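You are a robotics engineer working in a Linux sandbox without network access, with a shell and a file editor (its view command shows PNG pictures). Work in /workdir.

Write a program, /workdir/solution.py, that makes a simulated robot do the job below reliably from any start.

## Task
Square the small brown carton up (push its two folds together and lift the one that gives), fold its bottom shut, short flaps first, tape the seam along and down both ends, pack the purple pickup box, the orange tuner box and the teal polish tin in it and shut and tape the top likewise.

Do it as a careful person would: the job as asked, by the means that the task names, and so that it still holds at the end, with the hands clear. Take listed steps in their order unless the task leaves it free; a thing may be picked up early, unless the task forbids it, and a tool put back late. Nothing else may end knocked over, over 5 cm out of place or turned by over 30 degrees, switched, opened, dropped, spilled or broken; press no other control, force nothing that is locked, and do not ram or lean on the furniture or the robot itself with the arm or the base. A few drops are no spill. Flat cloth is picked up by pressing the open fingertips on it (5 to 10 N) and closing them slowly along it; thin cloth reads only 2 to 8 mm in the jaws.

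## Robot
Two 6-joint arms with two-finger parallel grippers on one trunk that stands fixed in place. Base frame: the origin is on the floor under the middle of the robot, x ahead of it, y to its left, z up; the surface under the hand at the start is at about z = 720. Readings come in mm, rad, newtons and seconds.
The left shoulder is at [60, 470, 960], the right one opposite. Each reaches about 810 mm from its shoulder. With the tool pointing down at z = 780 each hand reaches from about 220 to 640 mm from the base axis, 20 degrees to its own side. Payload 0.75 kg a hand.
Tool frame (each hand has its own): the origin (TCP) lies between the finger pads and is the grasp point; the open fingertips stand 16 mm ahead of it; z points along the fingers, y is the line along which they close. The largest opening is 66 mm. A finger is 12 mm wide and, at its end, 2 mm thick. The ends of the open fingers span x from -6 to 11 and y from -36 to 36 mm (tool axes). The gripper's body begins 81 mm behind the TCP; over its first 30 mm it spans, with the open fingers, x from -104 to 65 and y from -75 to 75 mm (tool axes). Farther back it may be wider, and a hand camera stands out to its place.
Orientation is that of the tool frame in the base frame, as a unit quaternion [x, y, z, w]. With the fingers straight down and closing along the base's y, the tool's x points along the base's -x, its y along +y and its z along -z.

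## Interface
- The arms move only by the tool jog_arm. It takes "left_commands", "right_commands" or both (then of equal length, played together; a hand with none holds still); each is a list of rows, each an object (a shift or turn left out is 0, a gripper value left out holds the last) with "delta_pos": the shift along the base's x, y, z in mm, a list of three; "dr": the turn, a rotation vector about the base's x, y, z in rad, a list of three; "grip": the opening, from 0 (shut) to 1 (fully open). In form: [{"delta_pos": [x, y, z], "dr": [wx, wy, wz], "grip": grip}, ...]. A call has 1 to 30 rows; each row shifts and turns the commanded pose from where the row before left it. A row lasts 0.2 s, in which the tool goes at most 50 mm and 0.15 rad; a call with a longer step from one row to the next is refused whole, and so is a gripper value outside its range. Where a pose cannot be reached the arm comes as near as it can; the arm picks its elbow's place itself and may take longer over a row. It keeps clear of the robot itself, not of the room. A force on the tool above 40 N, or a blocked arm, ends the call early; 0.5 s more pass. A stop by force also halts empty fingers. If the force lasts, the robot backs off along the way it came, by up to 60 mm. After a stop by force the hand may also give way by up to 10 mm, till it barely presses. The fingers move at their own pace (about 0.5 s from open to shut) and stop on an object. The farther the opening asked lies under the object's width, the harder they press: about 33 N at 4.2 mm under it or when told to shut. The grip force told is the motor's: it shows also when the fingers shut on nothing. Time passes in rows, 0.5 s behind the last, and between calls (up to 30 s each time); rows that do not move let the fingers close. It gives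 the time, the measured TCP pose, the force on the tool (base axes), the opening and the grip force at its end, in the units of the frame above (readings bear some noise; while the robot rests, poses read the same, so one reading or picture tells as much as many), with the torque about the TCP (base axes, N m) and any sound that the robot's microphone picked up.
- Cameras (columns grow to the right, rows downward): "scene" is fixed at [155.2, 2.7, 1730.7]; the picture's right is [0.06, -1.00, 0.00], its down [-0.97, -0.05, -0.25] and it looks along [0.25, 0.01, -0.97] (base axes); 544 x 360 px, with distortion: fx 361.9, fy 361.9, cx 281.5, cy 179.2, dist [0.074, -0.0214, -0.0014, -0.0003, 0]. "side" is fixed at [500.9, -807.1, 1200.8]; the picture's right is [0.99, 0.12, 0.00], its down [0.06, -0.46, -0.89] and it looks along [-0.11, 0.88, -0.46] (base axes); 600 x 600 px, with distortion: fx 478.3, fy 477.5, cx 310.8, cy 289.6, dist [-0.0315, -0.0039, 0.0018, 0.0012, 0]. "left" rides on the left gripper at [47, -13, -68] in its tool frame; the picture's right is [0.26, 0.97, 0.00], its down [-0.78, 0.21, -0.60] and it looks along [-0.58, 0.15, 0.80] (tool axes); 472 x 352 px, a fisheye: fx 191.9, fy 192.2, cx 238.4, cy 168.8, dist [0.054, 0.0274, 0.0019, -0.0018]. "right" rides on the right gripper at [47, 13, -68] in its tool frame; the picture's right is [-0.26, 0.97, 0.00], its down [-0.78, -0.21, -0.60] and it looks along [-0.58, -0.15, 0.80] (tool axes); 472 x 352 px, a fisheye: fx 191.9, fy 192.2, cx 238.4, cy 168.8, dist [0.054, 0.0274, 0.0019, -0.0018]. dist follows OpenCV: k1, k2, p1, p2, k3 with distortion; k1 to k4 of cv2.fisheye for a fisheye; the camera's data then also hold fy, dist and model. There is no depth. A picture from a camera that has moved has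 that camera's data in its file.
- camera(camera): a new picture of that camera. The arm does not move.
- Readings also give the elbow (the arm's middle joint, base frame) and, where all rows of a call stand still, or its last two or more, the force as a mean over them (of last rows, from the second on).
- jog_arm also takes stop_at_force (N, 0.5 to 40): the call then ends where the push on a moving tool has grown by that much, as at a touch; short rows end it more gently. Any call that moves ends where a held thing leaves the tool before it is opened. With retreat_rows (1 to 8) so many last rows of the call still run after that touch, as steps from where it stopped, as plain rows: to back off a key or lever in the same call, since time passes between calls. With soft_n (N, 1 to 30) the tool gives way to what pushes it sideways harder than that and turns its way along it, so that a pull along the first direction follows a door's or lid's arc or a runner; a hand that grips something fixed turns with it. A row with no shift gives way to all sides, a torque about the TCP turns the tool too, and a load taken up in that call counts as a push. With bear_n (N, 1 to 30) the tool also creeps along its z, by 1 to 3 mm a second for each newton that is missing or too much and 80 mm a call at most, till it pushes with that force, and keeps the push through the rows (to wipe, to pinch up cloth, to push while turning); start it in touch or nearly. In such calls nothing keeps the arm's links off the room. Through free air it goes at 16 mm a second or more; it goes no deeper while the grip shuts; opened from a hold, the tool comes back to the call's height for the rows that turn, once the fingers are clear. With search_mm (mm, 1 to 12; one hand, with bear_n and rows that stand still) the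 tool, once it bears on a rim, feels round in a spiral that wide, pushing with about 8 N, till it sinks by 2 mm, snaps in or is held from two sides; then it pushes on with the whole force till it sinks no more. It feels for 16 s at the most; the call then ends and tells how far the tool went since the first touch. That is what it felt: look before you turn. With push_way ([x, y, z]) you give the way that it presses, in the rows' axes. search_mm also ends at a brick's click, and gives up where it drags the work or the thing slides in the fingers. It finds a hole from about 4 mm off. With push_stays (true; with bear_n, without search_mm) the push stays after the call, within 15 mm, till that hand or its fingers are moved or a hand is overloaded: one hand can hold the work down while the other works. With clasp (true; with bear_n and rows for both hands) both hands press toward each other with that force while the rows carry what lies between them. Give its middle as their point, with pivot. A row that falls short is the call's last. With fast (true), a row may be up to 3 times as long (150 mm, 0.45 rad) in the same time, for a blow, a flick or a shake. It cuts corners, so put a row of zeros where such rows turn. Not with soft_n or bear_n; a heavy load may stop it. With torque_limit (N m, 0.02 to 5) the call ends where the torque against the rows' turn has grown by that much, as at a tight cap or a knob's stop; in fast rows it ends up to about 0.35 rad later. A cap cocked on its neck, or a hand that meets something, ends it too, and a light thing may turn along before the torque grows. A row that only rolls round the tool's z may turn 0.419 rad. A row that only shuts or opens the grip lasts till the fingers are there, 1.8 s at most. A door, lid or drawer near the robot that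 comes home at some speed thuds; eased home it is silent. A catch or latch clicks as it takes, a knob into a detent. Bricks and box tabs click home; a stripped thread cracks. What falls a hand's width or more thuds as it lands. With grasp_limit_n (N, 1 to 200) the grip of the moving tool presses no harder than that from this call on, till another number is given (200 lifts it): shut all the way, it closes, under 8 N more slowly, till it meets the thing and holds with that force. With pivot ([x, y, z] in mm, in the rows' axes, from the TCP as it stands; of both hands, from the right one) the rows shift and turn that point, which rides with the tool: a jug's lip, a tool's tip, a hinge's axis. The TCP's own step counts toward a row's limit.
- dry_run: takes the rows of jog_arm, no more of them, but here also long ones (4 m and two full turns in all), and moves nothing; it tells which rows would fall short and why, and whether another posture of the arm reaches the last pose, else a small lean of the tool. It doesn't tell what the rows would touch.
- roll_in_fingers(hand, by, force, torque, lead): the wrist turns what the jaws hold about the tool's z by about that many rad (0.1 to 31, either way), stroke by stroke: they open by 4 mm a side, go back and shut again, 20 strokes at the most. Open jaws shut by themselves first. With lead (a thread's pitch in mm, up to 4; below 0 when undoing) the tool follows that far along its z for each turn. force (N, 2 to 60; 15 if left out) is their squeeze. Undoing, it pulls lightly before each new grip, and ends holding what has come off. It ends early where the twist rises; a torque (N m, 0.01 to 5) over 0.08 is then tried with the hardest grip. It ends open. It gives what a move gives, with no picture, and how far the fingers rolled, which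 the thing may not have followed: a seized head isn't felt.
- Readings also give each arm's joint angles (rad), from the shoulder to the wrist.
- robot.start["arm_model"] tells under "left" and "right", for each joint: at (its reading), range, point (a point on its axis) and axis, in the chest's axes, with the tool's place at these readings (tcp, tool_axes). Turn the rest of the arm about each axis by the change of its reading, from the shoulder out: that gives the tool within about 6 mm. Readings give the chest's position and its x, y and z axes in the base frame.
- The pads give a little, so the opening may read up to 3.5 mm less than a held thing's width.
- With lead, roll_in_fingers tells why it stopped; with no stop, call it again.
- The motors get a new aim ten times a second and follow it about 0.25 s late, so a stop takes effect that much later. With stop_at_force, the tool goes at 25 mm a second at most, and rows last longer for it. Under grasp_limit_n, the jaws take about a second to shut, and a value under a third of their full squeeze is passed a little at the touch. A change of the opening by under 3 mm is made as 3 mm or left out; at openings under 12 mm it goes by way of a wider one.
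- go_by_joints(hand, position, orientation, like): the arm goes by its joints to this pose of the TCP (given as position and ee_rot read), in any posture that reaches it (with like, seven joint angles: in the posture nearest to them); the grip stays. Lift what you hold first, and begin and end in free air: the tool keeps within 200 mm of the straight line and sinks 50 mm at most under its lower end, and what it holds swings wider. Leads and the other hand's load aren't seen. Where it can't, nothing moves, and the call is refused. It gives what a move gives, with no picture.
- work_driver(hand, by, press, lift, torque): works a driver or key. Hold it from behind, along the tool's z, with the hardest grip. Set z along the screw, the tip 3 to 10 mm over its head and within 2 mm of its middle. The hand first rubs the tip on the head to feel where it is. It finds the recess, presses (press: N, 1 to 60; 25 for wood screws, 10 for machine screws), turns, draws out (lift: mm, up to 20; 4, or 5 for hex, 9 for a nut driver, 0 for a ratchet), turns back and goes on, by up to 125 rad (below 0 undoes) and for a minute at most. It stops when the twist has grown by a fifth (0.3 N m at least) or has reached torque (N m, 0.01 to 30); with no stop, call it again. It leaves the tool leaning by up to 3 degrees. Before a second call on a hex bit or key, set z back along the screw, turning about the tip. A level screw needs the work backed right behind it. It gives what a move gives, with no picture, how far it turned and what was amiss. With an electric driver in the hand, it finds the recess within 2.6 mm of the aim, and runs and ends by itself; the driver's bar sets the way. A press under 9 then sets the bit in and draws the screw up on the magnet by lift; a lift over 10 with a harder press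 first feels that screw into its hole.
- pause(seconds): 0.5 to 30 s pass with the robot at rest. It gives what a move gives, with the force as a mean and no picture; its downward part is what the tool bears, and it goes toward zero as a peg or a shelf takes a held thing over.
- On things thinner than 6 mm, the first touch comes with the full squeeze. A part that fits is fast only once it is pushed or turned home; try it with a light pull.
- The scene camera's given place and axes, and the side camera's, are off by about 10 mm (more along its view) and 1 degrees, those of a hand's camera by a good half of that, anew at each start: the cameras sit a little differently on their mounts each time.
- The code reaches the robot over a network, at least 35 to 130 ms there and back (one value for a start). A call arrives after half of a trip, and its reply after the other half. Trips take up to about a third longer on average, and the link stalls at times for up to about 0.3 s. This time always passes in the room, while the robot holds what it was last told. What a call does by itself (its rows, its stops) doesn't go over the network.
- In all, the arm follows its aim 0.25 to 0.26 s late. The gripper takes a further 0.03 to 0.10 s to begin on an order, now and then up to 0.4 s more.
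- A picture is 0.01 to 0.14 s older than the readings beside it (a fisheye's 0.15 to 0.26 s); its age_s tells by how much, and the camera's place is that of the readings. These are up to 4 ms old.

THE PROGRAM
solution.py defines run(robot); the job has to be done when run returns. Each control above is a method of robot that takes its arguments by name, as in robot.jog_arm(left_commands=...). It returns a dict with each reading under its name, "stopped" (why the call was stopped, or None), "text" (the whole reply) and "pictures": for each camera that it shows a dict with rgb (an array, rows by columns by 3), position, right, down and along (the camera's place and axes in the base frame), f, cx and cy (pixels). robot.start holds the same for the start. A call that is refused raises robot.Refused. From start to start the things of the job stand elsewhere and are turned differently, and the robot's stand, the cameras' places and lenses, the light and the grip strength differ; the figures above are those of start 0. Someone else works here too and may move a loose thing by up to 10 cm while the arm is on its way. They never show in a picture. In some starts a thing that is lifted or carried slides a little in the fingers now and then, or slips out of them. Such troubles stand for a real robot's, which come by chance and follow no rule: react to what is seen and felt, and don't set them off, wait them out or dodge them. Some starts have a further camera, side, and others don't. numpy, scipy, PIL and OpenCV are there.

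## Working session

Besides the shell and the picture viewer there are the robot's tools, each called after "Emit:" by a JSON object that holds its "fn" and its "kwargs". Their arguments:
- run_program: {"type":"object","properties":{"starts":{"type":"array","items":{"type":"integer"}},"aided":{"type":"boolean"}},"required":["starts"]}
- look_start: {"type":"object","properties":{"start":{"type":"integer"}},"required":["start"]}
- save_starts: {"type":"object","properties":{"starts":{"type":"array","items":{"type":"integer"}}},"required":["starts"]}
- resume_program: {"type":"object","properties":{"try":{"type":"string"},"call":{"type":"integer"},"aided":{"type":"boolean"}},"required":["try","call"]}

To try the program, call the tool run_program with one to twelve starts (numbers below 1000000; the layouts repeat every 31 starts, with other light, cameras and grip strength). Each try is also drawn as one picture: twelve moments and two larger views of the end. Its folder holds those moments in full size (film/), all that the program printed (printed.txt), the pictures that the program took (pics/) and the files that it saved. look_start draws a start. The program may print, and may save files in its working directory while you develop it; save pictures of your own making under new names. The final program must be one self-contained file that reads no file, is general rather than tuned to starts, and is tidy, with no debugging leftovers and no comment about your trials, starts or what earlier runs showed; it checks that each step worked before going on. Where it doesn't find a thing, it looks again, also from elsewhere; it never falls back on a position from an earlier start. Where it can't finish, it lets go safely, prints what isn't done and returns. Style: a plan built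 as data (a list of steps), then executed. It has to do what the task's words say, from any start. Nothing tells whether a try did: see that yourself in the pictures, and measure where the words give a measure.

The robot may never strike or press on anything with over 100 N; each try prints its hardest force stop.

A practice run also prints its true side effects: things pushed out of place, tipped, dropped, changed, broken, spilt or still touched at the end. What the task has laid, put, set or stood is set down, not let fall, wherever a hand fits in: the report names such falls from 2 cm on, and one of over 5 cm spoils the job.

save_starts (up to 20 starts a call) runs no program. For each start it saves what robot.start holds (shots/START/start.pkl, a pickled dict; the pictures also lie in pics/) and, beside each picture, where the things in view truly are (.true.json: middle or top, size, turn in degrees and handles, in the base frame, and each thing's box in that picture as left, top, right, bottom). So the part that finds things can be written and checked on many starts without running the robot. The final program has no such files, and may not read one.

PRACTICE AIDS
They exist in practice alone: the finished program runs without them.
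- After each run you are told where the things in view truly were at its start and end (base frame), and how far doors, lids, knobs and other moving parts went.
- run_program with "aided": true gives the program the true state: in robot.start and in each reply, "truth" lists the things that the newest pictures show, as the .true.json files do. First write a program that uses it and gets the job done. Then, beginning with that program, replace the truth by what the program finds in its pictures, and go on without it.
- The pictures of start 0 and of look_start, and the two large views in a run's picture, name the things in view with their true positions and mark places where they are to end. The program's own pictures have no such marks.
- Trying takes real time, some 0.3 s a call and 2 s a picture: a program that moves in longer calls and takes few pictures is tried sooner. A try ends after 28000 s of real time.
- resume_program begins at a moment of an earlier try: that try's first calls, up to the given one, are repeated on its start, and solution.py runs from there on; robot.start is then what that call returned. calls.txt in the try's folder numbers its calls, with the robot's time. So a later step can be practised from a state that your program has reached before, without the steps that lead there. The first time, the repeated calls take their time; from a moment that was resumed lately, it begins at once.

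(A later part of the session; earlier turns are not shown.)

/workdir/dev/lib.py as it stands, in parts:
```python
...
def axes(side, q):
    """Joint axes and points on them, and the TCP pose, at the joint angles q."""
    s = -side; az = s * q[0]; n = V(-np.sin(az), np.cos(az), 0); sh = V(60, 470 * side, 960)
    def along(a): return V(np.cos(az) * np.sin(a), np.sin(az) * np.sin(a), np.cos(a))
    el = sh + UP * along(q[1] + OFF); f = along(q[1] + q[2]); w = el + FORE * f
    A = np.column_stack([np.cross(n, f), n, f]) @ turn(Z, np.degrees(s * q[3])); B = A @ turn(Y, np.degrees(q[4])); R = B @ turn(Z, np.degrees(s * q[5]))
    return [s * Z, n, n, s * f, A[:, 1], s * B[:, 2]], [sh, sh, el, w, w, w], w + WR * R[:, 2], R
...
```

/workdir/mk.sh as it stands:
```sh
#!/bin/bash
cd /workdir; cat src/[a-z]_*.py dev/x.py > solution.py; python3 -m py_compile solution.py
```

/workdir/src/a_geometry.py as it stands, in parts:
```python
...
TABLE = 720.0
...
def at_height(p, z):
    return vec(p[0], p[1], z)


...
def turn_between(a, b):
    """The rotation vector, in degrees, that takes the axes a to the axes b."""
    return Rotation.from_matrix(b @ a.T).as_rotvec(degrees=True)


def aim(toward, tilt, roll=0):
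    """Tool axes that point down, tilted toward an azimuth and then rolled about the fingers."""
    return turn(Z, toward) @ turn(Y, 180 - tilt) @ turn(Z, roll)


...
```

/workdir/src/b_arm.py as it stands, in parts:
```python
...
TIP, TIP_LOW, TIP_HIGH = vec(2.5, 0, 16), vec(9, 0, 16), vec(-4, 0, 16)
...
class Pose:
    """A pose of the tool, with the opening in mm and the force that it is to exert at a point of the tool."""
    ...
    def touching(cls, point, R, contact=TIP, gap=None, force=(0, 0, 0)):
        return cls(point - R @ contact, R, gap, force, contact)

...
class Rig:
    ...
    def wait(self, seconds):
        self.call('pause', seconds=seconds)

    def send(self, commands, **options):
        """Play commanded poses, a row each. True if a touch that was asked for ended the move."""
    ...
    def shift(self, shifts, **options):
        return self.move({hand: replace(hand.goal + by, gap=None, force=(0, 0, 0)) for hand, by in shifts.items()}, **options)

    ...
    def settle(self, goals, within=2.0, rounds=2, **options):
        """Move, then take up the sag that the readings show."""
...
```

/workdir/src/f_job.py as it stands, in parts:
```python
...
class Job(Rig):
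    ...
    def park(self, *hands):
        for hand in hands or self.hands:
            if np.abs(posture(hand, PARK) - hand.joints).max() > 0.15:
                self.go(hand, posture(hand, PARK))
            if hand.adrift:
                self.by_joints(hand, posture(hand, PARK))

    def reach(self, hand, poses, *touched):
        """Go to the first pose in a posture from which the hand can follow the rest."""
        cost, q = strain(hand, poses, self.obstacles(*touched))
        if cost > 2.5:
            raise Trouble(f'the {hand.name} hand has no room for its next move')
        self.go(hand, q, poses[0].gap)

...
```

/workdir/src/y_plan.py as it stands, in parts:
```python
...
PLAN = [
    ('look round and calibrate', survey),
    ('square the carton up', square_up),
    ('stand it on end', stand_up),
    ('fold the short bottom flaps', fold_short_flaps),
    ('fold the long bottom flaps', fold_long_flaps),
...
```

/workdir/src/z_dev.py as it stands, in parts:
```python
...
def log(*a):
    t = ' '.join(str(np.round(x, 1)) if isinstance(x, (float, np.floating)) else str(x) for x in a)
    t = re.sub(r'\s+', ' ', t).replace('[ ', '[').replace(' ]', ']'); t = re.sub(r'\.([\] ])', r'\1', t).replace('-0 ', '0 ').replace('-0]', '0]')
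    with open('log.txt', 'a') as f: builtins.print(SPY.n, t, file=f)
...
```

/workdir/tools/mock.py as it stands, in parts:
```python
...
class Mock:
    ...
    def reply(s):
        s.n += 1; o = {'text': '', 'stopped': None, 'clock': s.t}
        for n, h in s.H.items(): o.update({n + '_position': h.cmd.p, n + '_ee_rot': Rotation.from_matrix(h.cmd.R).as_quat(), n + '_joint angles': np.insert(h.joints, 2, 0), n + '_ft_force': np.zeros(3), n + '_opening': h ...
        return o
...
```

```bash
cd /workdir; sed -n '/^def folds/,/^def dragging/p;/^def square_up/,/^def stand_up/p' src/g_square.py | head -90; sed -n 1,62p src/g_square.py
```

```text
def square_up(job):
    """Push the two folds together, lift the right one and bend the walls so far over that they stay open."""
    left, right = job.hands
    job.work = site(job, *WORK)
    if job.carton.shear > 62:
        return
    lay_out(job)
    for hand, path in opening_paths(job, job.carton).items():
        job.reach(hand, path, 'carton')
    carton = job.check('carton', left, right)
    way, start = carton.axes[:, 0], 2 if carton.flat else carton.shear
    fold = carton.at(-1, -1) - way * 9
    backstop, lifter = squeezing(fold, way, start, min(start, 40), 0)
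    job.settle({left: backstop + Z * 11, right: lifter + (way * 18 + Z * 9)})
    job.feel(left, backstop)
    if carton.flat:
        job.feel(right, lifter + (way * 18 - Z * 1.6))
        job.move({right: lifter + way * 18}, speed=15)
        sh(job, 'down %s %s' % (left.bias, right.bias), left, right)
        for push in (0.1, 4, 11, PUSH, PUSH):
            job.move(job.both([squeezing(fold, way, 2, 2, push)]), speed=20)
            off = right.at.p - right.goal.p
            sh(job, 'ramp', left, right)
            if left.at.p[2] > left.goal.p[2] + 5 or norm(left.at.p - left.goal.p) > 20:
                raise Trouble('the left fingers have slipped over the fold')
            right.learn(way * (off @ way))
            right.sag = right.sag - Z * np.clip(off[2] / 2, -2, 2)
    stages = [(start, 0)] * (not carton.flat) + [stage for stage in OPENING if stage[0] >= start]
    for part in (stages[:2], stages[2:5], stages[5:]):
        job.move(job.both([squeezing(fold, way, angle, angle, push) for angle, push in part]), speed=40)
        rs(job, 'th%d' % part[-1][0])
        if right.miss @ way < -24:
            raise Trouble('the right fingers have slipped over the fold')
    job.wait(9)
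    job.move(job.both([squeezing(fold, way, angle, 131, max(0, angle - 70) / 18) for angle in range(125, 59, -5)]), speed=50)
    job.shift({left: Z * 6 - way * 10, right: way * 50})
    job.shift({left: Z * 150 - way * 30, right: Z * 60})
    job.things['carton'] = tube = carton.moved([*way[:2] * 36, 0]).sheared(80)
    if job.see('carton', tube, tube.sheared(55), tube.sheared(30), tube.sheared(2)).shear <= 62:
        raise Trouble('the carton has not opened')


def make_room(job):
    """Push the lying carton along by its upper flap's edge, till the hand fits between it and the robot."""
    def room(by):
        q = hand.track(raising(job, job.carton.moved([*-out[:2] * by, 0]))[:3], False)[0]
        return hand.clearance(q, [], 40).min()

    hand = job.right
    for _ in range(3):
        out = job.carton.axes[:, 2]
        if room(0) > 9:
            return
        by = next((by for by in range(10, 130, 5) if room(by) > 18), 130)
        edge = Pose.touching(job.carton.hinge(BACK, BOTTOM)[0] + out * FLAP - Z * 14, aim(azimuth(-out), 12), TIP_HIGH, JAWS)
        above, ready, end = edge + (out * 22 + Z * 50), edge + out * 22, edge + -out * by
        job.reach(hand, [above, ready, end], 'carton')
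        job.check('carton')
        job.settle({hand: ready}, speed=70)
        job.settle({hand: end}, speed=30)
        sh(job, 'nudged %d' % by, hand)
        job.move({hand: [end + out * 20, end + (out * 20 + Z * 50)]}, speed=70)
        job.see('carton', job.carton.moved([*-out[:2] * by, 0]))
    raise Trouble('the carton lies too near the robot')


def stand_up(job):


# ---------------------------------------------------------------------------------------------------------------------
# Squaring the carton up and standing it on end
# ---------------------------------------------------------------------------------------------------------------------
WORK = (385, -135, -57)
PUSH, DIP = 18, 48
OPENING = [(8, PUSH), (14, PUSH), (20, 15), (30, 10), (38, 7), *((angle, 5) for angle in range(45, 121, 5)), (125, 6), (131, 7)]


def squeezing(fold, way, angle, widest, push):
    """Both hands at the folds of the lying carton, which stands open by the angle and has been open by the widest."""
    share, rise = np.interp(widest, (40, 100), (0, 1)), 0.75 * max(0, angle - 90)
    hinge = at_height(fold, TABLE) + way * (LONG + 45 * share)
    hang = Z * np.interp(angle, (45, 70), (0, 10))
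    near = hinge + hang / 2 - LONG * (way * cosd(rise) - Z * sind(rise))
    far = hinge + hang + Z * 2 + SHORT * (way * cosd(angle - rise) + Z * sind(angle - rise))
    force = unit(far - near) * push
    backstop = aim(azimuth(way), np.interp(widest, (40, 75, 125), (18, 40, 44)))
    lifter = aim(azimuth(-way), np.interp(angle, (45, 90, 125), (24, 56, 66)))
    return (Pose.touching(near - way * 12 + Z * min(4, 20 * share), backstop, TIP_LOW, 40,
                          force * 0.75 - Z * 14 * (widest <= 40 and push > 0)),
            Pose.touching(far, lifter, TIP_HIGH, 40, -force))


def opening_paths(job, carton):
    way = carton.axes[:, 0]
    fold = carton.at(-1, -1) - way * 9
    first = squeezing(fold, way, carton.shear, carton.shear, 0)
    stages = [squeezing(fold, way, angle, angle, push) for angle, push in ((2, PUSH), (40, 7), (75, 5), (100, 5), (131, 7))]
    return job.both([(first[0] + Z * 60, first[1] + (way * 18 + Z * 60)), *stages, squeezing(fold, way, 60, 131, 0)])


def raising(job, carton):
    """The right hand's way to a pinch on the lying carton's short bottom flap, and on with it till it stands."""
    out, goal = carton.axes[:, 2], standing_carton(*job.work, BOTTOM).moved([0, 0, 180])
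    x, z = out * sind(DIP) - carton.slant * cosd(DIP), -out * cosd(DIP) - carton.slant * sind(DIP)
    pinch = Pose(carton.hinge(RIGHT, BOTTOM)[0] + out * (FLAP - 22) - carton.slant * 12, np.column_stack([x, np.cross(z, x), z]), 40)
    whole = turn_between(carton.axes, goal.axes)
    stages = [replace(carton, middle=carton.middle + Z * 60)] + [
        replace(carton, middle=at_height(carton.middle + (goal.middle - carton.middle) * share, TABLE + 185),
                axes=rotation(whole * share) @ carton.axes) for share in np.linspace(0, 1, 7)[1:]]
    return [pinch + (Z * 40 - z * 66), pinch.back(60), pinch] + [carton.holding(pinch, stage) for stage in [*stages, goal]]


def opening_effort(job, carton):
    tube = carton.moved([*carton.axes[:2, 0] * 36, 0]).sheared(82)
    return (job.effort(opening_paths(job, carton), 'carton') + job.effort({job.right: raising(job, tube)}, 'carton') / 2
            + lack(room_for(carton, job.obstacles('carton')), 25) + lack(room_for(tube, [PLATE, *job.obstacles('carton')]), 25))


def dragging(job, carton, goal):
    """The cost and the poses of pressing on the flat carton and sliding it to the goal. A turn takes both hands."""
    def paths(bearing):
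        off_axis = bearing - whole / 2 - carton.yaw
        reach = 1 / max(abs(cosd(off_axis)) / 155, abs(sind(off_axis)) / 102)
        spokes = {job.left: (0, reach, 12), job.right: (180, 100, 10)} if abs(whole) > 1 else {job.right: (94, 0, 0)}
        poses = {hand: [] for hand in spokes}
        for share, (hand, (offset, radius, tilt)) in product(np.linspace(0, 1, 5), spokes.items()):
            spoke = bearing + offset + whole * (share - 0.5)
            point = at_height(carton.middle + (goal.middle - carton.middle) * share + heading(spoke) * radius, TABLE + 9)
            poses[hand].append(Pose.touching(point, aim(spoke + 180, tilt), TIP_LOW, JAWS, -Z * (8 if radius else 13)))
```

```bash
cd /workdir; for r in 090_start77 090_start100 ; do echo "## $r"; grep -m1 -B13 "square the carton up: " runs/$r/log.txt | cut -c1-150; done; echo "## 084_77"; grep -m1 -A9 " down " runs/084_start77/log.txt | tail -4 | cut -c1-150; for r in runs/084_* runs/090_*; do echo -n "$r $(grep -m1 ' down ' $r/log.txt | cut -d' ' -f3-8) | "; grep -m1 ' th14 \|th14' $r/log.txt | cut -c1-130; done
```

```text
## 090_start77
71 slid to [449 -183 726] -75 l e[-3 -2 -1] f[-7 6 7] r e[-1 -2 0] f[-6 -3 17] C[446 -185 726] d-76 th2
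79  look carton m0.66 n223 err [-1 -2 -1] th0 C[443 -183 726] d-76 th2
82  look carton m0.63 n181 err [-1 -2 -1] th0 C[443 -183 726] d-76 th2
87 slid to [453 -183 726] -77 r e[-3 -1 0] f[-7 -5 13] C[446 -181 726] d-76 th2
93  look carton m0.65 n222 err [-1 -1 -1] th0 C[446 -182 726] d-76 th2
100  look carton m0.63 n353 err [-1 -2 -1] th0 C[446 -182 726] d-76 th2
108 down [0 0 -0.4] [0 0 2.3] l e[0 0 0] f[-1 1 1] o40 r e[-2 1 6] f[0 -1 -2] o40 C[446 -182 726] d-76 th2
109 ramp l e[-4 3 0] f[5 -7 9] o40 r e[-7 -1 7] f[5 0 -2] o40 C[443 -174 727] d-76 th2
110 ramp l e[-5 3 1] f[-2 6 2] o40 r e[-11 9 5] f[0 -2 3] o40 C[441 -167 727] d-76 tip2 th2
111 ramp l e[-4 3 1] f[-2 7 4] o40 r e[-7 0 5] f[2 -11 5] o40 C[441 -167 727] d-75 tip2 th2
112 ramp l e[-5 2 1] f[-6 17 5] o40 r e[-5 0 6] f[5 -21 9] o40 C[441 -166 727] d-75 tip2 th2
113 ramp l e[-5 2 1] f[-6 18 5] o40 r e[-4 0 5] f[2 -19 9] o40 C[442 -166 727] d-75 tip2 th2
114 th14 l tip[7 8] e[16 8] f[-1 -1] r tip[-69 25] e[-57 -3] f[0 -3] z [4 4] near 4 th2 x-26
114 square the carton up: the right fingers have slipped over the fold
## 090_start100
58  best [430 -51.9 -85] 0.1 now 5.3
62  look carton m0.67 n211 err [0 0 0] th0 C[447 -103 726] d-68 th2
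72 slid to [430 -52 726] -84 l e[2 -2 2] f[-2 4 3] r e[0 2 0] f[1 1 9] C[435 -67 726] d-81 th2
81  look carton m0.69 n286 err [1 0 0] th0 C[432 -68 726] d-83 th2
84  look carton m0.68 n236 err [1 0 0] th0 C[432 -68 726] d-83 th2
91 slid to [422 -48 726] -82 r e[0 3 0] f[-3 -7 10] C[429 -42 726] d-85 th2
97  look carton m0.69 n277 err [1 0 0] th0 C[425 -46 726] d-83 th2
104  look carton m0.66 n420 err [0 0 0] th0 C[425 -46 726] d-83 th2
112 down [0 0 -0.5] [0 0 -2.9] l e[1 -1 1] f[-2 2 0] o40 r e[0 0 7] f[0 0 -2] o40 C[425 -46 726] d-83 th2
113 ramp l e[-6 6 0] f[3 -3 10] o40 r e[2 -2 8] f[-3 -3 1] o40 C[425 -46 726] d-83 th2
114 ramp l e[-6 5 0] f[0 2 0] o40 r e[-3 10 9] f[1 0 0] o40 C[423 -39 727] d-83 th2
115 ramp l e[-13 -8 3] f[0 0 -2] o40 r e[-15 28 9] f[-3 -1 2] o40 C[423 -41 727] d-83 tip2 th2
116 ramp l e[-18 -20 6] f[0 0 -1] o40 r e[-26 48 11] f[-3 -1 2] o40 C[424 -52 726] d-83 th2
116 square the carton up: the left fingers have slipped over the fold
## 084_77
111 th14 l tip[4 0] e[0 0] f[-16 6] r tip[4 -2] e[-1 2] f[20 0] z [4 4] near 4 th15 x-2
112 th38 l tip[2 0] e[0 0] f[1 15] r tip[5 -1] e[2 2] f[6 1] z [4 4] near 4 th39 x-2
114 th131 l tip[1 0] e[3 -3] f[-6 -4] r tip[6 9] e[-3 -1] f[8 4] z [3 123] near 123 th135 x-0
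122  look carton m0.46 n261 err [-2 -5 -1] th-3 C[451 -144 794] d-77 th92
runs/084_start67 [0 0 3.1] [0 0 1.3] | 132 th14 l tip[4 3] e[4 3] f[-4 0] r tip[-56 26] e[-53 -2] f[1 -3] z [4 4] near 4 th2 x-5
runs/084_start68 [0 0 1.1] [0 0 1.3] | 136 th14 l tip[4 0] e[-1 0] f[-15 -1] r tip[4 -2] e[-1 -4] f[16 -1] z [4 5] near 5 th12 x-2
runs/084_start69 [0 0 0.6] [0 0 -2.1] | 97 th14 l tip[1 0] e[1 0] f[-15 5] r tip[0 -1] e[1 -5] f[17 -1] z [4 4] near 4 th11 x-2
runs/084_start70 [0 0 -0.4] [0 0 2.7] | 96 th14 l tip[3 0] e[0 0] f[-18 3] r tip[2 -1] e[-1 3] f[18 0] z [4 4] near 4 th15 x-2
runs/084_start71 [0 0 1.8] [0 0 3.6] | 97 th14 l tip[2 0] e[-2 0] f[-18 5] r tip[4 -2] e[0 2] f[18 0] z [4 4] near 4 th15 x-1
runs/084_start72 [0 0 -1.7] [0 0 4.2] | 119 th14 l tip[4 0] e[-3 1] f[-17 6] r tip[6 -2] e[0 0] f[18 0] z [4 4] near 4 th14 x1
runs/084_start73  | runs/084_start74 [0 0 4.1] [0 0 -1.7] | 97 th14 l tip[4 -4] e[-3 -4] f[-18 2] r tip[6 0] e[0 -3] f[17 -1] z [4 4] near 4 th12 x-6
runs/084_start75 [0 0 -0.7] [0 0 0.7] | 97 th14 l tip[3 0] e[-1 0] f[-16 3] r tip[4 -2] e[-1 3] f[18 0] z [4 4] near 4 th15 x-3
runs/084_start76 [0 0 0.9] [0 0 1] | 145 th14 l tip[5 -1] e[-6 0] f[-21 2] r tip[11 0] e[0 0] f[19 0] z [4 4] near 4 th14 x3
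runs/084_start77 [0 0 1.7] [0 0 1.9] | 111 th14 l tip[4 0] e[0 0] f[-16 6] r tip[4 -2] e[-1 2] f[20 0] z [4 4] near 4 th15 x-2
runs/084_start78 [0 0 -0.5] [0 0 3.5] | 121 th14 l tip[3 0] e[-3 1] f[-18 0] r tip[4 -2] e[0 -4] f[17 -1] z [4 4] near 4 th12 x-1
runs/090_start100 [0 0 -0.5] [0 0 -2.9] | runs/090_start103 [0 0 -2.3] [0 0 4.4] | 100 th14 l tip[1 7] e[27 7] f[1 -1] r tip[-63 25] e[-34 -2] f[-1 -3] z [4 4] near 4 th2 x-31
runs/090_start105 [0 0 1.6] [0 0 -1.4] | 149 th14 l tip[4 -1] e[-7 1] f[-21 -2] r tip[10 -1] e[0 -1] f[18 0] z [4 5] near 5 th13 x-4
runs/090_start109 [0 0 -1.1] [0 0 2.7] | 122 th14 l tip[11 7] e[18 7] f[0 -3] r tip[-57 26] e[-46 -1] f[1 -2] z [4 4] near 4 th2 x-23
runs/090_start112 [0 0 -0.1] [0 0 1.6] | 123 th14 l tip[4 5] e[17 5] f[1 -1] r tip[-65 27] e[-48 0] f[0 -2] z [4 4] near 4 th2 x-25
runs/090_start67 [0 0 2.3] [0 0 0.9] | 153 th14 l tip[2 3] e[7 3] f[-2 -1] r tip[-60 23] e[-50 -5] f[0 -3] z [4 4] near 4 th2 x-18
runs/090_start69 [0 0 0.4] [0 0 -2.4] | 261 th14 l tip[2 1] e[-5 2] f[-16 -2] r tip[4 4] e[2 -7] f[17 -1] z [5 14] near 5 th2 x-2
runs/090_start71 [0 0 1.4] [0 0 3.6] | 115 th14 l tip[2 0] e[-3 0] f[-18 5] r tip[4 0] e[0 1] f[19 0] z [4 4] near 4 th14 x3
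runs/090_start73 [0 0 -2.3] [0 0 1.1] | 134 th14 l tip[-6 6] e[47 5] f[0 0] r tip[-77 30] e[-25 3] f[0 -3] z [4 4] near 4 th2 x-32
runs/090_start77 [0 0 -0.4] [0 0 2.3] | 114 th14 l tip[7 8] e[16 8] f[-1 -1] r tip[-69 25] e[-57 -3] f[0 -3] z [4 4] near 4 th2 x-26
runs/090_start97 [0 0 0] [0 0 -2.2] | 272 th14 l tip[3 7] e[17 7] f[1 -3] r tip[-65 26] e[-47 -1] f[-1 -2] z [4 4] near 4 th2 x-20
runs/090_start99 [0 0 0.3] [0 0 -0.6] | 139 th14 l tip[3 -1] e[-4 2] f[-17 -2] r tip[6 0] e[0 -1] f[17 -1] z [4 6] near 6 th13 x-2
```

```bash
cd /workdir; grep -n "\.touch(\|\.feel(\|stop_at_force" src/[c-y]_*.py | cut -c1-150; cat > dev/x.py <<'E'
def probe(job):
    c = job.carton
    for hand in job.hands:
        for k, (du, dv, toward, tilt) in enumerate(((0, 0, 0, 0), (-80, 40, -60, 20), (60, -60, 60, 24), (40, 70, 0, 10))):
            job.park()
            p = at_height(c.middle, TABLE + 9) + c.axes[:, 0] * du + c.axes[:, 2] * dv
            pose = Pose.touching(p, aim(toward * hand.side * -1 if k == 2 else toward * hand.side, tilt), TIP, 40)
            try: job.reach(hand, [pose + Z * 60, pose], 'carton')
            except Trouble: continue
            job.settle({hand: pose + Z * 40}); job.settle({hand: pose + Z * 11})
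            s0, r0 = hand.sent, hand.reading
            job.shift({hand: -Z * 2.5}, speed=12); s1, r1 = hand.sent, hand.reading
            job.shift({hand: -Z * 22}, speed=12, stop_at_force=3); text = job.reply['stopped']; s2, r2, f2 = hand.sent, hand.reading, hand.force
            job.wait(1); r3 = hand.reading
            job.send({hand: [s0 + Z * 29]}); job.send({hand: [s0 + Z * d for d in np.linspace(25, 0, 4)]})
            log(hand.name, 'o0', s0.p - r0.p, 'o1', s1.p - r1.p, 'touch', r2.p - r0.p, 'f', f2.round(), 'crept', r3.p - r2.p, 'belief', s2.p - r2.p, 'ERR', hand.reading.p - r0.p, turn_between(r0.R, hand.reading.R))
            hand.goal = hand.at; job.shift({hand: Z * 60})
    log(text)
PLAN[1:] = [('probe', probe)]
E
./mk.sh
```

```text
src/g_square.py:77:        job.feel(hand, path[1])
src/g_square.py:144:    job.feel(left, backstop)
src/g_square.py:146:        job.feel(right, lifter + (way * 18 - Z * 1.6))
src/i_tape.py:101:    job.feel(job.right, grip + -Z * 5)
src/j_pack.py:154:    job.touch(hand, -Z, 12)
src/j_pack.py:249:    job.touch(hand, -Z, 60, 0, 6)
```

Emit:
{"fn": "run_program", "kwargs": {"starts": [77,100], "aided": true}}

```text
start 77: the program ran to its end; ended at 218 s after 127 calls; force stops 0; side effects: none; picture: runs/091_start77/film.png
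truly, at the start (base frame, mm): small brown carton middle [313.0, -117.0, 722.0], turned -87.0 degrees; purple pickup box middle [484.0, 107.0, 749.0], turned -167.0 degrees; small brown carton inside top [268.0, -119.0, 793.0], turned -87.0 degrees; orange tuner box middle [468.0, 201.0, 751.0], turned -174.0 degrees; teal polish tin middle [452.0, 295.0, 754.0], turned -170.0 degrees; order board middle [468.0, 201.0, 724.0], turned -170.0 degrees; small brown carton left wall middle [310.0, -82.0, 728.0], turned to 2.0 degrees (shut 90.0, open 0.0); small brown carton left top flap middle [393.0, -77.0, 728.0], turned to 0.0 degrees (shut 90.0, open 0.0); small brown carton front top flap middle [399.0, -112.0, 722.0], turned to 0.0 degrees (shut 90.0, open 0.0); small brown carton back wall middle [321.0, -256.0, 731.0], turned to 178.0 degrees (shut 90.0, open 0.0); small brown carton left bottom flap middle [228.0, -87.0, 728.0], turned to 0.0 degrees (shut 90.0, open 0.0); small brown carton front bottom flap middle [226.0, -122.0, 722.0], turned to 0.0 degrees (shut 90.0, open 0.0); small brown carton back top flap middle [407.0, -251.0, 731.0], turned to 0.0 degrees (shut 90.0, open 0.0); small brown carton back bottom flap middle [235.0, -261.0, 731.0], turned to 0.0 degrees (shut 90.0, open 0.0); small brown carton right wall middle [323.0, -292.0, 724.0], turned to 2.0 degrees (shut 90.0, open 0.0); small brown carton right top flap middle [405.0, -287.0, 724.0], turned to -0.0 degrees (shut 90.0, open 0.0)
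truly, at the end (base frame, mm): small brown carton middle [314.0, -117.0, 722.0], turned -87.0 degrees; purple pickup box middle [484.0, 107.0, 749.0], turned -167.0 degrees; small brown carton inside top [269.0, -119.0, 794.0], turned -87.0 degrees; orange tuner box middle [468.0, 201.0, 751.0], turned -174.0 degrees; teal polish tin middle [452.0, 295.0, 754.0], turned -170.0 degrees; small brown carton back bottom flap middle [235.0, -261.0, 731.0], turned to 0.0 degrees (shut 90.0, open 0.0); small brown carton right bottom flap middle [240.0, -296.0, 724.0], turned to 0.0 degrees (shut 90.0, open 0.0); small brown carton back wall middle [321.0, -257.0, 731.0], turned to 178.0 degrees (shut 90.0, open 0.0); small brown carton right wall middle [323.0, -292.0, 724.0], turned to 2.0 degrees (shut 90.0, open 0.0); small brown carton front bottom flap middle [227.0, -121.0, 722.0], turned to -0.0 degrees (shut 90.0, open 0.0); small brown carton left bottom flap middle [230.0, -86.0, 728.0], turned to 0.4 degrees (shut 90.0, open 0.0); small brown carton back top flap middle [407.0, -252.0, 730.0], turned to 0.4 degrees (shut 90.0, open 0.0); small brown carton left wall middle [312.0, -82.0, 728.0], turned to 2.0 degrees (shut 90.0, open 0.0); small brown carton right top flap middle [405.0, -287.0, 724.0], turned to 0.0 degrees (shut 90.0, open 0.0); small brown carton front top flap middle [400.0, -112.0, 722.0], turned to -0.0 degrees (shut 90.0, open 0.0); small brown carton left top flap middle [394.0, -78.0, 728.0], turned to 0.0 degrees (shut 90.0, open 0.0)
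truly, parts that move: small brown carton left wall turns from 90 (shut) to 0 (open) degrees: 2 at the start, 2 to 2 on the way, 2 at the end; small brown carton left top flap turns from 90 (shut) to 0 (open) degrees: 0 at the start, 0 to 0 on the way, 0 at the end; small brown carton front top flap turns from 90 (shut) to 0 (open) degrees: 0 at the start, 0 to 0 on the way, -0 at the end; small brown carton back wall turns from 90 (shut) to 0 (open) degrees: 178 at the start, 178 to 178 on the way, 178 at the end; small brown carton left bottom flap turns from 90 (shut) to 0 (open) degrees: 0 at the start, 0 to 0.4 on the way, 0.4 at the end; small brown carton front bottom flap turns from 90 (shut) to 0 (open) degrees: 0 at the start, 0 to 0 on the way, -0 at the end; small brown carton back top flap turns from 90 (shut) to 0 (open) degrees: 0 at the start, 0 to 0.4 on the way, 0.4 at the end; small brown carton back bottom flap turns from 90 (shut) to 0 (open) degrees: 0 at the start, 0 to 0 on the way, 0 at the end

start 100: the program ran to its end; ended at 232 s after 131 calls; force stops 0; side effects: none; picture: runs/091_start100/film.png
truly, at the start (base frame, mm): small brown carton middle [420.0, -43.0, 722.0], turned -68.0 degrees; purple pickup box middle [468.0, 285.0, 749.0], turned 61.0 degrees; small brown carton inside top [378.0, -60.0, 793.0], turned -68.0 degrees; orange tuner box middle [549.0, 235.0, 751.0], turned 54.0 degrees; teal polish tin middle [629.0, 185.0, 754.0], turned 58.0 degrees; order board middle [549.0, 235.0, 724.0], turned 58.0 degrees; small brown carton front bottom flap middle [340.0, -75.0, 722.0], turned to 0.0 degrees (shut 90.0, open 0.0); small brown carton left bottom flap middle [330.0, -41.0, 728.0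], turned to 0.0 degrees (shut 90.0, open 0.0); small brown carton back bottom flap middle [392.0, -205.0, 731.0], turned to 0.0 degrees (shut 90.0, open 0.0); small brown carton left wall middle [406.0, -10.0, 728.0], turned to 2.0 degrees (shut 90.0, open 0.0); small brown carton back wall middle [472.0, -173.0, 731.0], turned to 178.0 degrees (shut 90.0, open 0.0); small brown carton right bottom flap middle [409.0, -236.0, 724.0], turned to -0.0 degrees (shut 90.0, open 0.0); small brown carton right wall middle [485.0, -205.0, 724.0], turned to 2.0 degrees (shut 90.0, open 0.0); small brown carton left top flap middle [483.0, 21.0, 728.0], turned to 0.0 degrees (shut 90.0, open 0.0); small brown carton front top flap middle [500.0, -10.0, 722.0], turned to 0.0 degrees (shut 90.0, open 0.0); small brown carton back top flap middle [552.0, -140.0, 731.0], turned to 0.0 degrees (shut 90.0, open 0.0)
truly, at the end (base frame, mm): small brown carton middle [420.0, -43.0, 722.0], turned -68.0 degrees; purple pickup box middle [468.0, 285.0, 749.0], turned 61.0 degrees; small brown carton inside top [378.0, -59.0, 794.0], turned -68.0 degrees; orange tuner box middle [549.0, 235.0, 751.0], turned 54.0 degrees; teal polish tin middle [629.0, 185.0, 754.0], turned 58.0 degrees; small brown carton back bottom flap middle [391.0, -205.0, 730.0], turned to 0.5 degrees (shut 90.0, open 0.0); small brown carton back wall middle [472.0, -173.0, 731.0], turned to 178.0 degrees (shut 90.0, open 0.0); small brown carton right bottom flap middle [408.0, -236.0, 724.0], turned to -0.1 degrees (shut 90.0, open 0.0); small brown carton right wall middle [485.0, -205.0, 724.0], turned to 2.0 degrees (shut 90.0, open 0.0); small brown carton front bottom flap middle [340.0, -75.0, 722.0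], turned to 0.0 degrees (shut 90.0, open 0.0); small brown carton left bottom flap middle [330.0, -41.0, 728.0], turned to 0.2 degrees (shut 90.0, open 0.0); small brown carton left wall middle [407.0, -10.0, 728.0], turned to 2.0 degrees (shut 90.0, open 0.0); small brown carton back top flap middle [552.0, -141.0, 731.0], turned to 0.0 degrees (shut 90.0, open 0.0); small brown carton right top flap middle [561.0, -175.0, 724.0], turned to -0.0 degrees (shut 90.0, open 0.0); small brown carton front top flap middle [500.0, -11.0, 722.0], turned to 0.0 degrees (shut 90.0, open 0.0); small brown carton left top flap middle [483.0, 20.0, 728.0], turned to 0.0 degrees (shut 90.0, open 0.0)
truly, parts that move: small brown carton front bottom flap turns from 90 (shut) to 0 (open) degrees: 0 at the start, 0 to 0 on the way, 0 at the end; small brown carton left bottom flap turns from 90 (shut) to 0 (open) degrees: 0 at the start, 0 to 0.2 on the way, 0.2 at the end; small brown carton back bottom flap turns from 90 (shut) to 0 (open) degrees: 0 at the start, 0 to 0.5 on the way, 0.5 at the end; small brown carton left wall turns from 90 (shut) to 0 (open) degrees: 2 at the start, 2 to 2 on the way, 2 at the end; small brown carton back wall turns from 90 (shut) to 0 (open) degrees: 178 at the start, 178 to 178 on the way, 178 at the end; small brown carton right bottom flap turns from 90 (shut) to 0 (open) degrees: -0 at the start, -0.1 to -0 on the way, -0.1 at the end; small brown carton right wall turns from 90 (shut) to 0 (open) degrees: 2 at the start, 2 to 2 on the way, 2 at the end; small brown carton left top flap turns from 90 (shut) to 0 (open) degrees: 0 at the start, 0 to 0 on the way, 0 at the end
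```

```bash
cd /workdir; for s in 77 100; do sed -n '/== 1/,$p' runs/091_start$s/log.txt | cut -c1-230; done
```

```text
58 == 1 probe t115
71 left o0 [0.8 -7.8 23.1] o1 [-0.1 -3 6.2] touch [-0.3 -1.5 -1] f [1 -2 3] crept [0 0.1 0.1] belief [0.3 -3.8 2.8] ERR [0.5 -5.4 29.1] [-1.5 -0.9 0]
85 right o0 [-2.3 0.5 1.2] o1 [-2 0.9 2] touch [-1 -1.1 -6.9] f [-1 -2 1] crept [-0.1 -0.1 0.1] belief [-1.2 1.7 0.1] ERR [-0.6 -0.5 5.6] [0 0.1 0.1]
99 right o0 [4.3 8.5 12.7] o1 [1.8 5.3 3.4] touch [1.2 0.5 -6.1] f [0 -1 1] crept [0 0.1 0.1] belief [2.1 6.1 -0.1] ERR [2 3 14.3] [0.7 -0.4 -0.4]
114 right o0 [1.1 1.1 7.6] o1 [0.4 -0.5 1.6] touch [-0.7 0.5 -3.9] f [0 0 3] crept [-0.3 -0.2 0.1] belief [2 0.4 2.7] ERR [0.1 -0.1 8.3] [0.2 -0.1 0]
122  ! right hand out of reach, approached as far as the arm can: row 1 (row 1: the arm would meet the robot's body; short by 20.0 mm and 0.0 rad)
122 FAILED Trouble('a pose was out of reach') [('settle', 375), ('move', 361), ('send', 356)] 
127  l e[-1 0 -1] f[0 -1 0] r e[0 0 -1] f[0 0 1] o40 C[316 -185 726] d-87 th2
58 == 1 probe t113
70 left o0 [3.8 -6 20.8] o1 [2.9 -1.8 5.9] touch [-2.3 0.9 -5.3] f [-2 3 0] crept [0.1 -0.1 0.1] belief [4.7 -5.2 4.6] ERR [1.1 -4.3 24.8] [-1.3 -0.5 0]
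85 right o0 [5.2 6.1 21.7] o1 [1.5 2.5 6] touch [0.4 0.9 -6.5] f [0 0 4] crept [0 -0.1 0.1] belief [1.6 2.1 0.6] ERR [5.9 5.1 28.8] [1.6 -1.8 -0.1]
100 right o0 [4.5 6.5 19.7] o1 [2.8 3.6 5.5] touch [-1 -0.3 -5.2] f [1 2 1] crept [0 0 -0.1] belief [3.6 5.2 5] ERR [0.2 2.2 20.4] [1.2 -0.8 0.2]
115 right o0 [6.6 5.1 21.8] o1 [2.1 2.9 5.4] touch [1 0 -3.6] f [0 1 2] crept [-0.2 -0.1 0.1] belief [3.3 3.6 7] ERR [4.6 2.7 21.6] [0.6 -1.1 -0.4]
130 right o0 [4.6 5 14.8] o1 [2.1 2.1 3.5] touch [-1.7 -1.1 -6.4] f [0 0 4] crept [0 -0.1 0.1] belief [3.4 3 1.7] ERR [2 1.8 17.9] [0.9 -1 -0.2]
131 stopped in row 4 (right hand): the force on the tool changed by as much as was asked; the commanded pose now lies on the row's line, as far along as the tool got
131 == end t231 cpu15 
```

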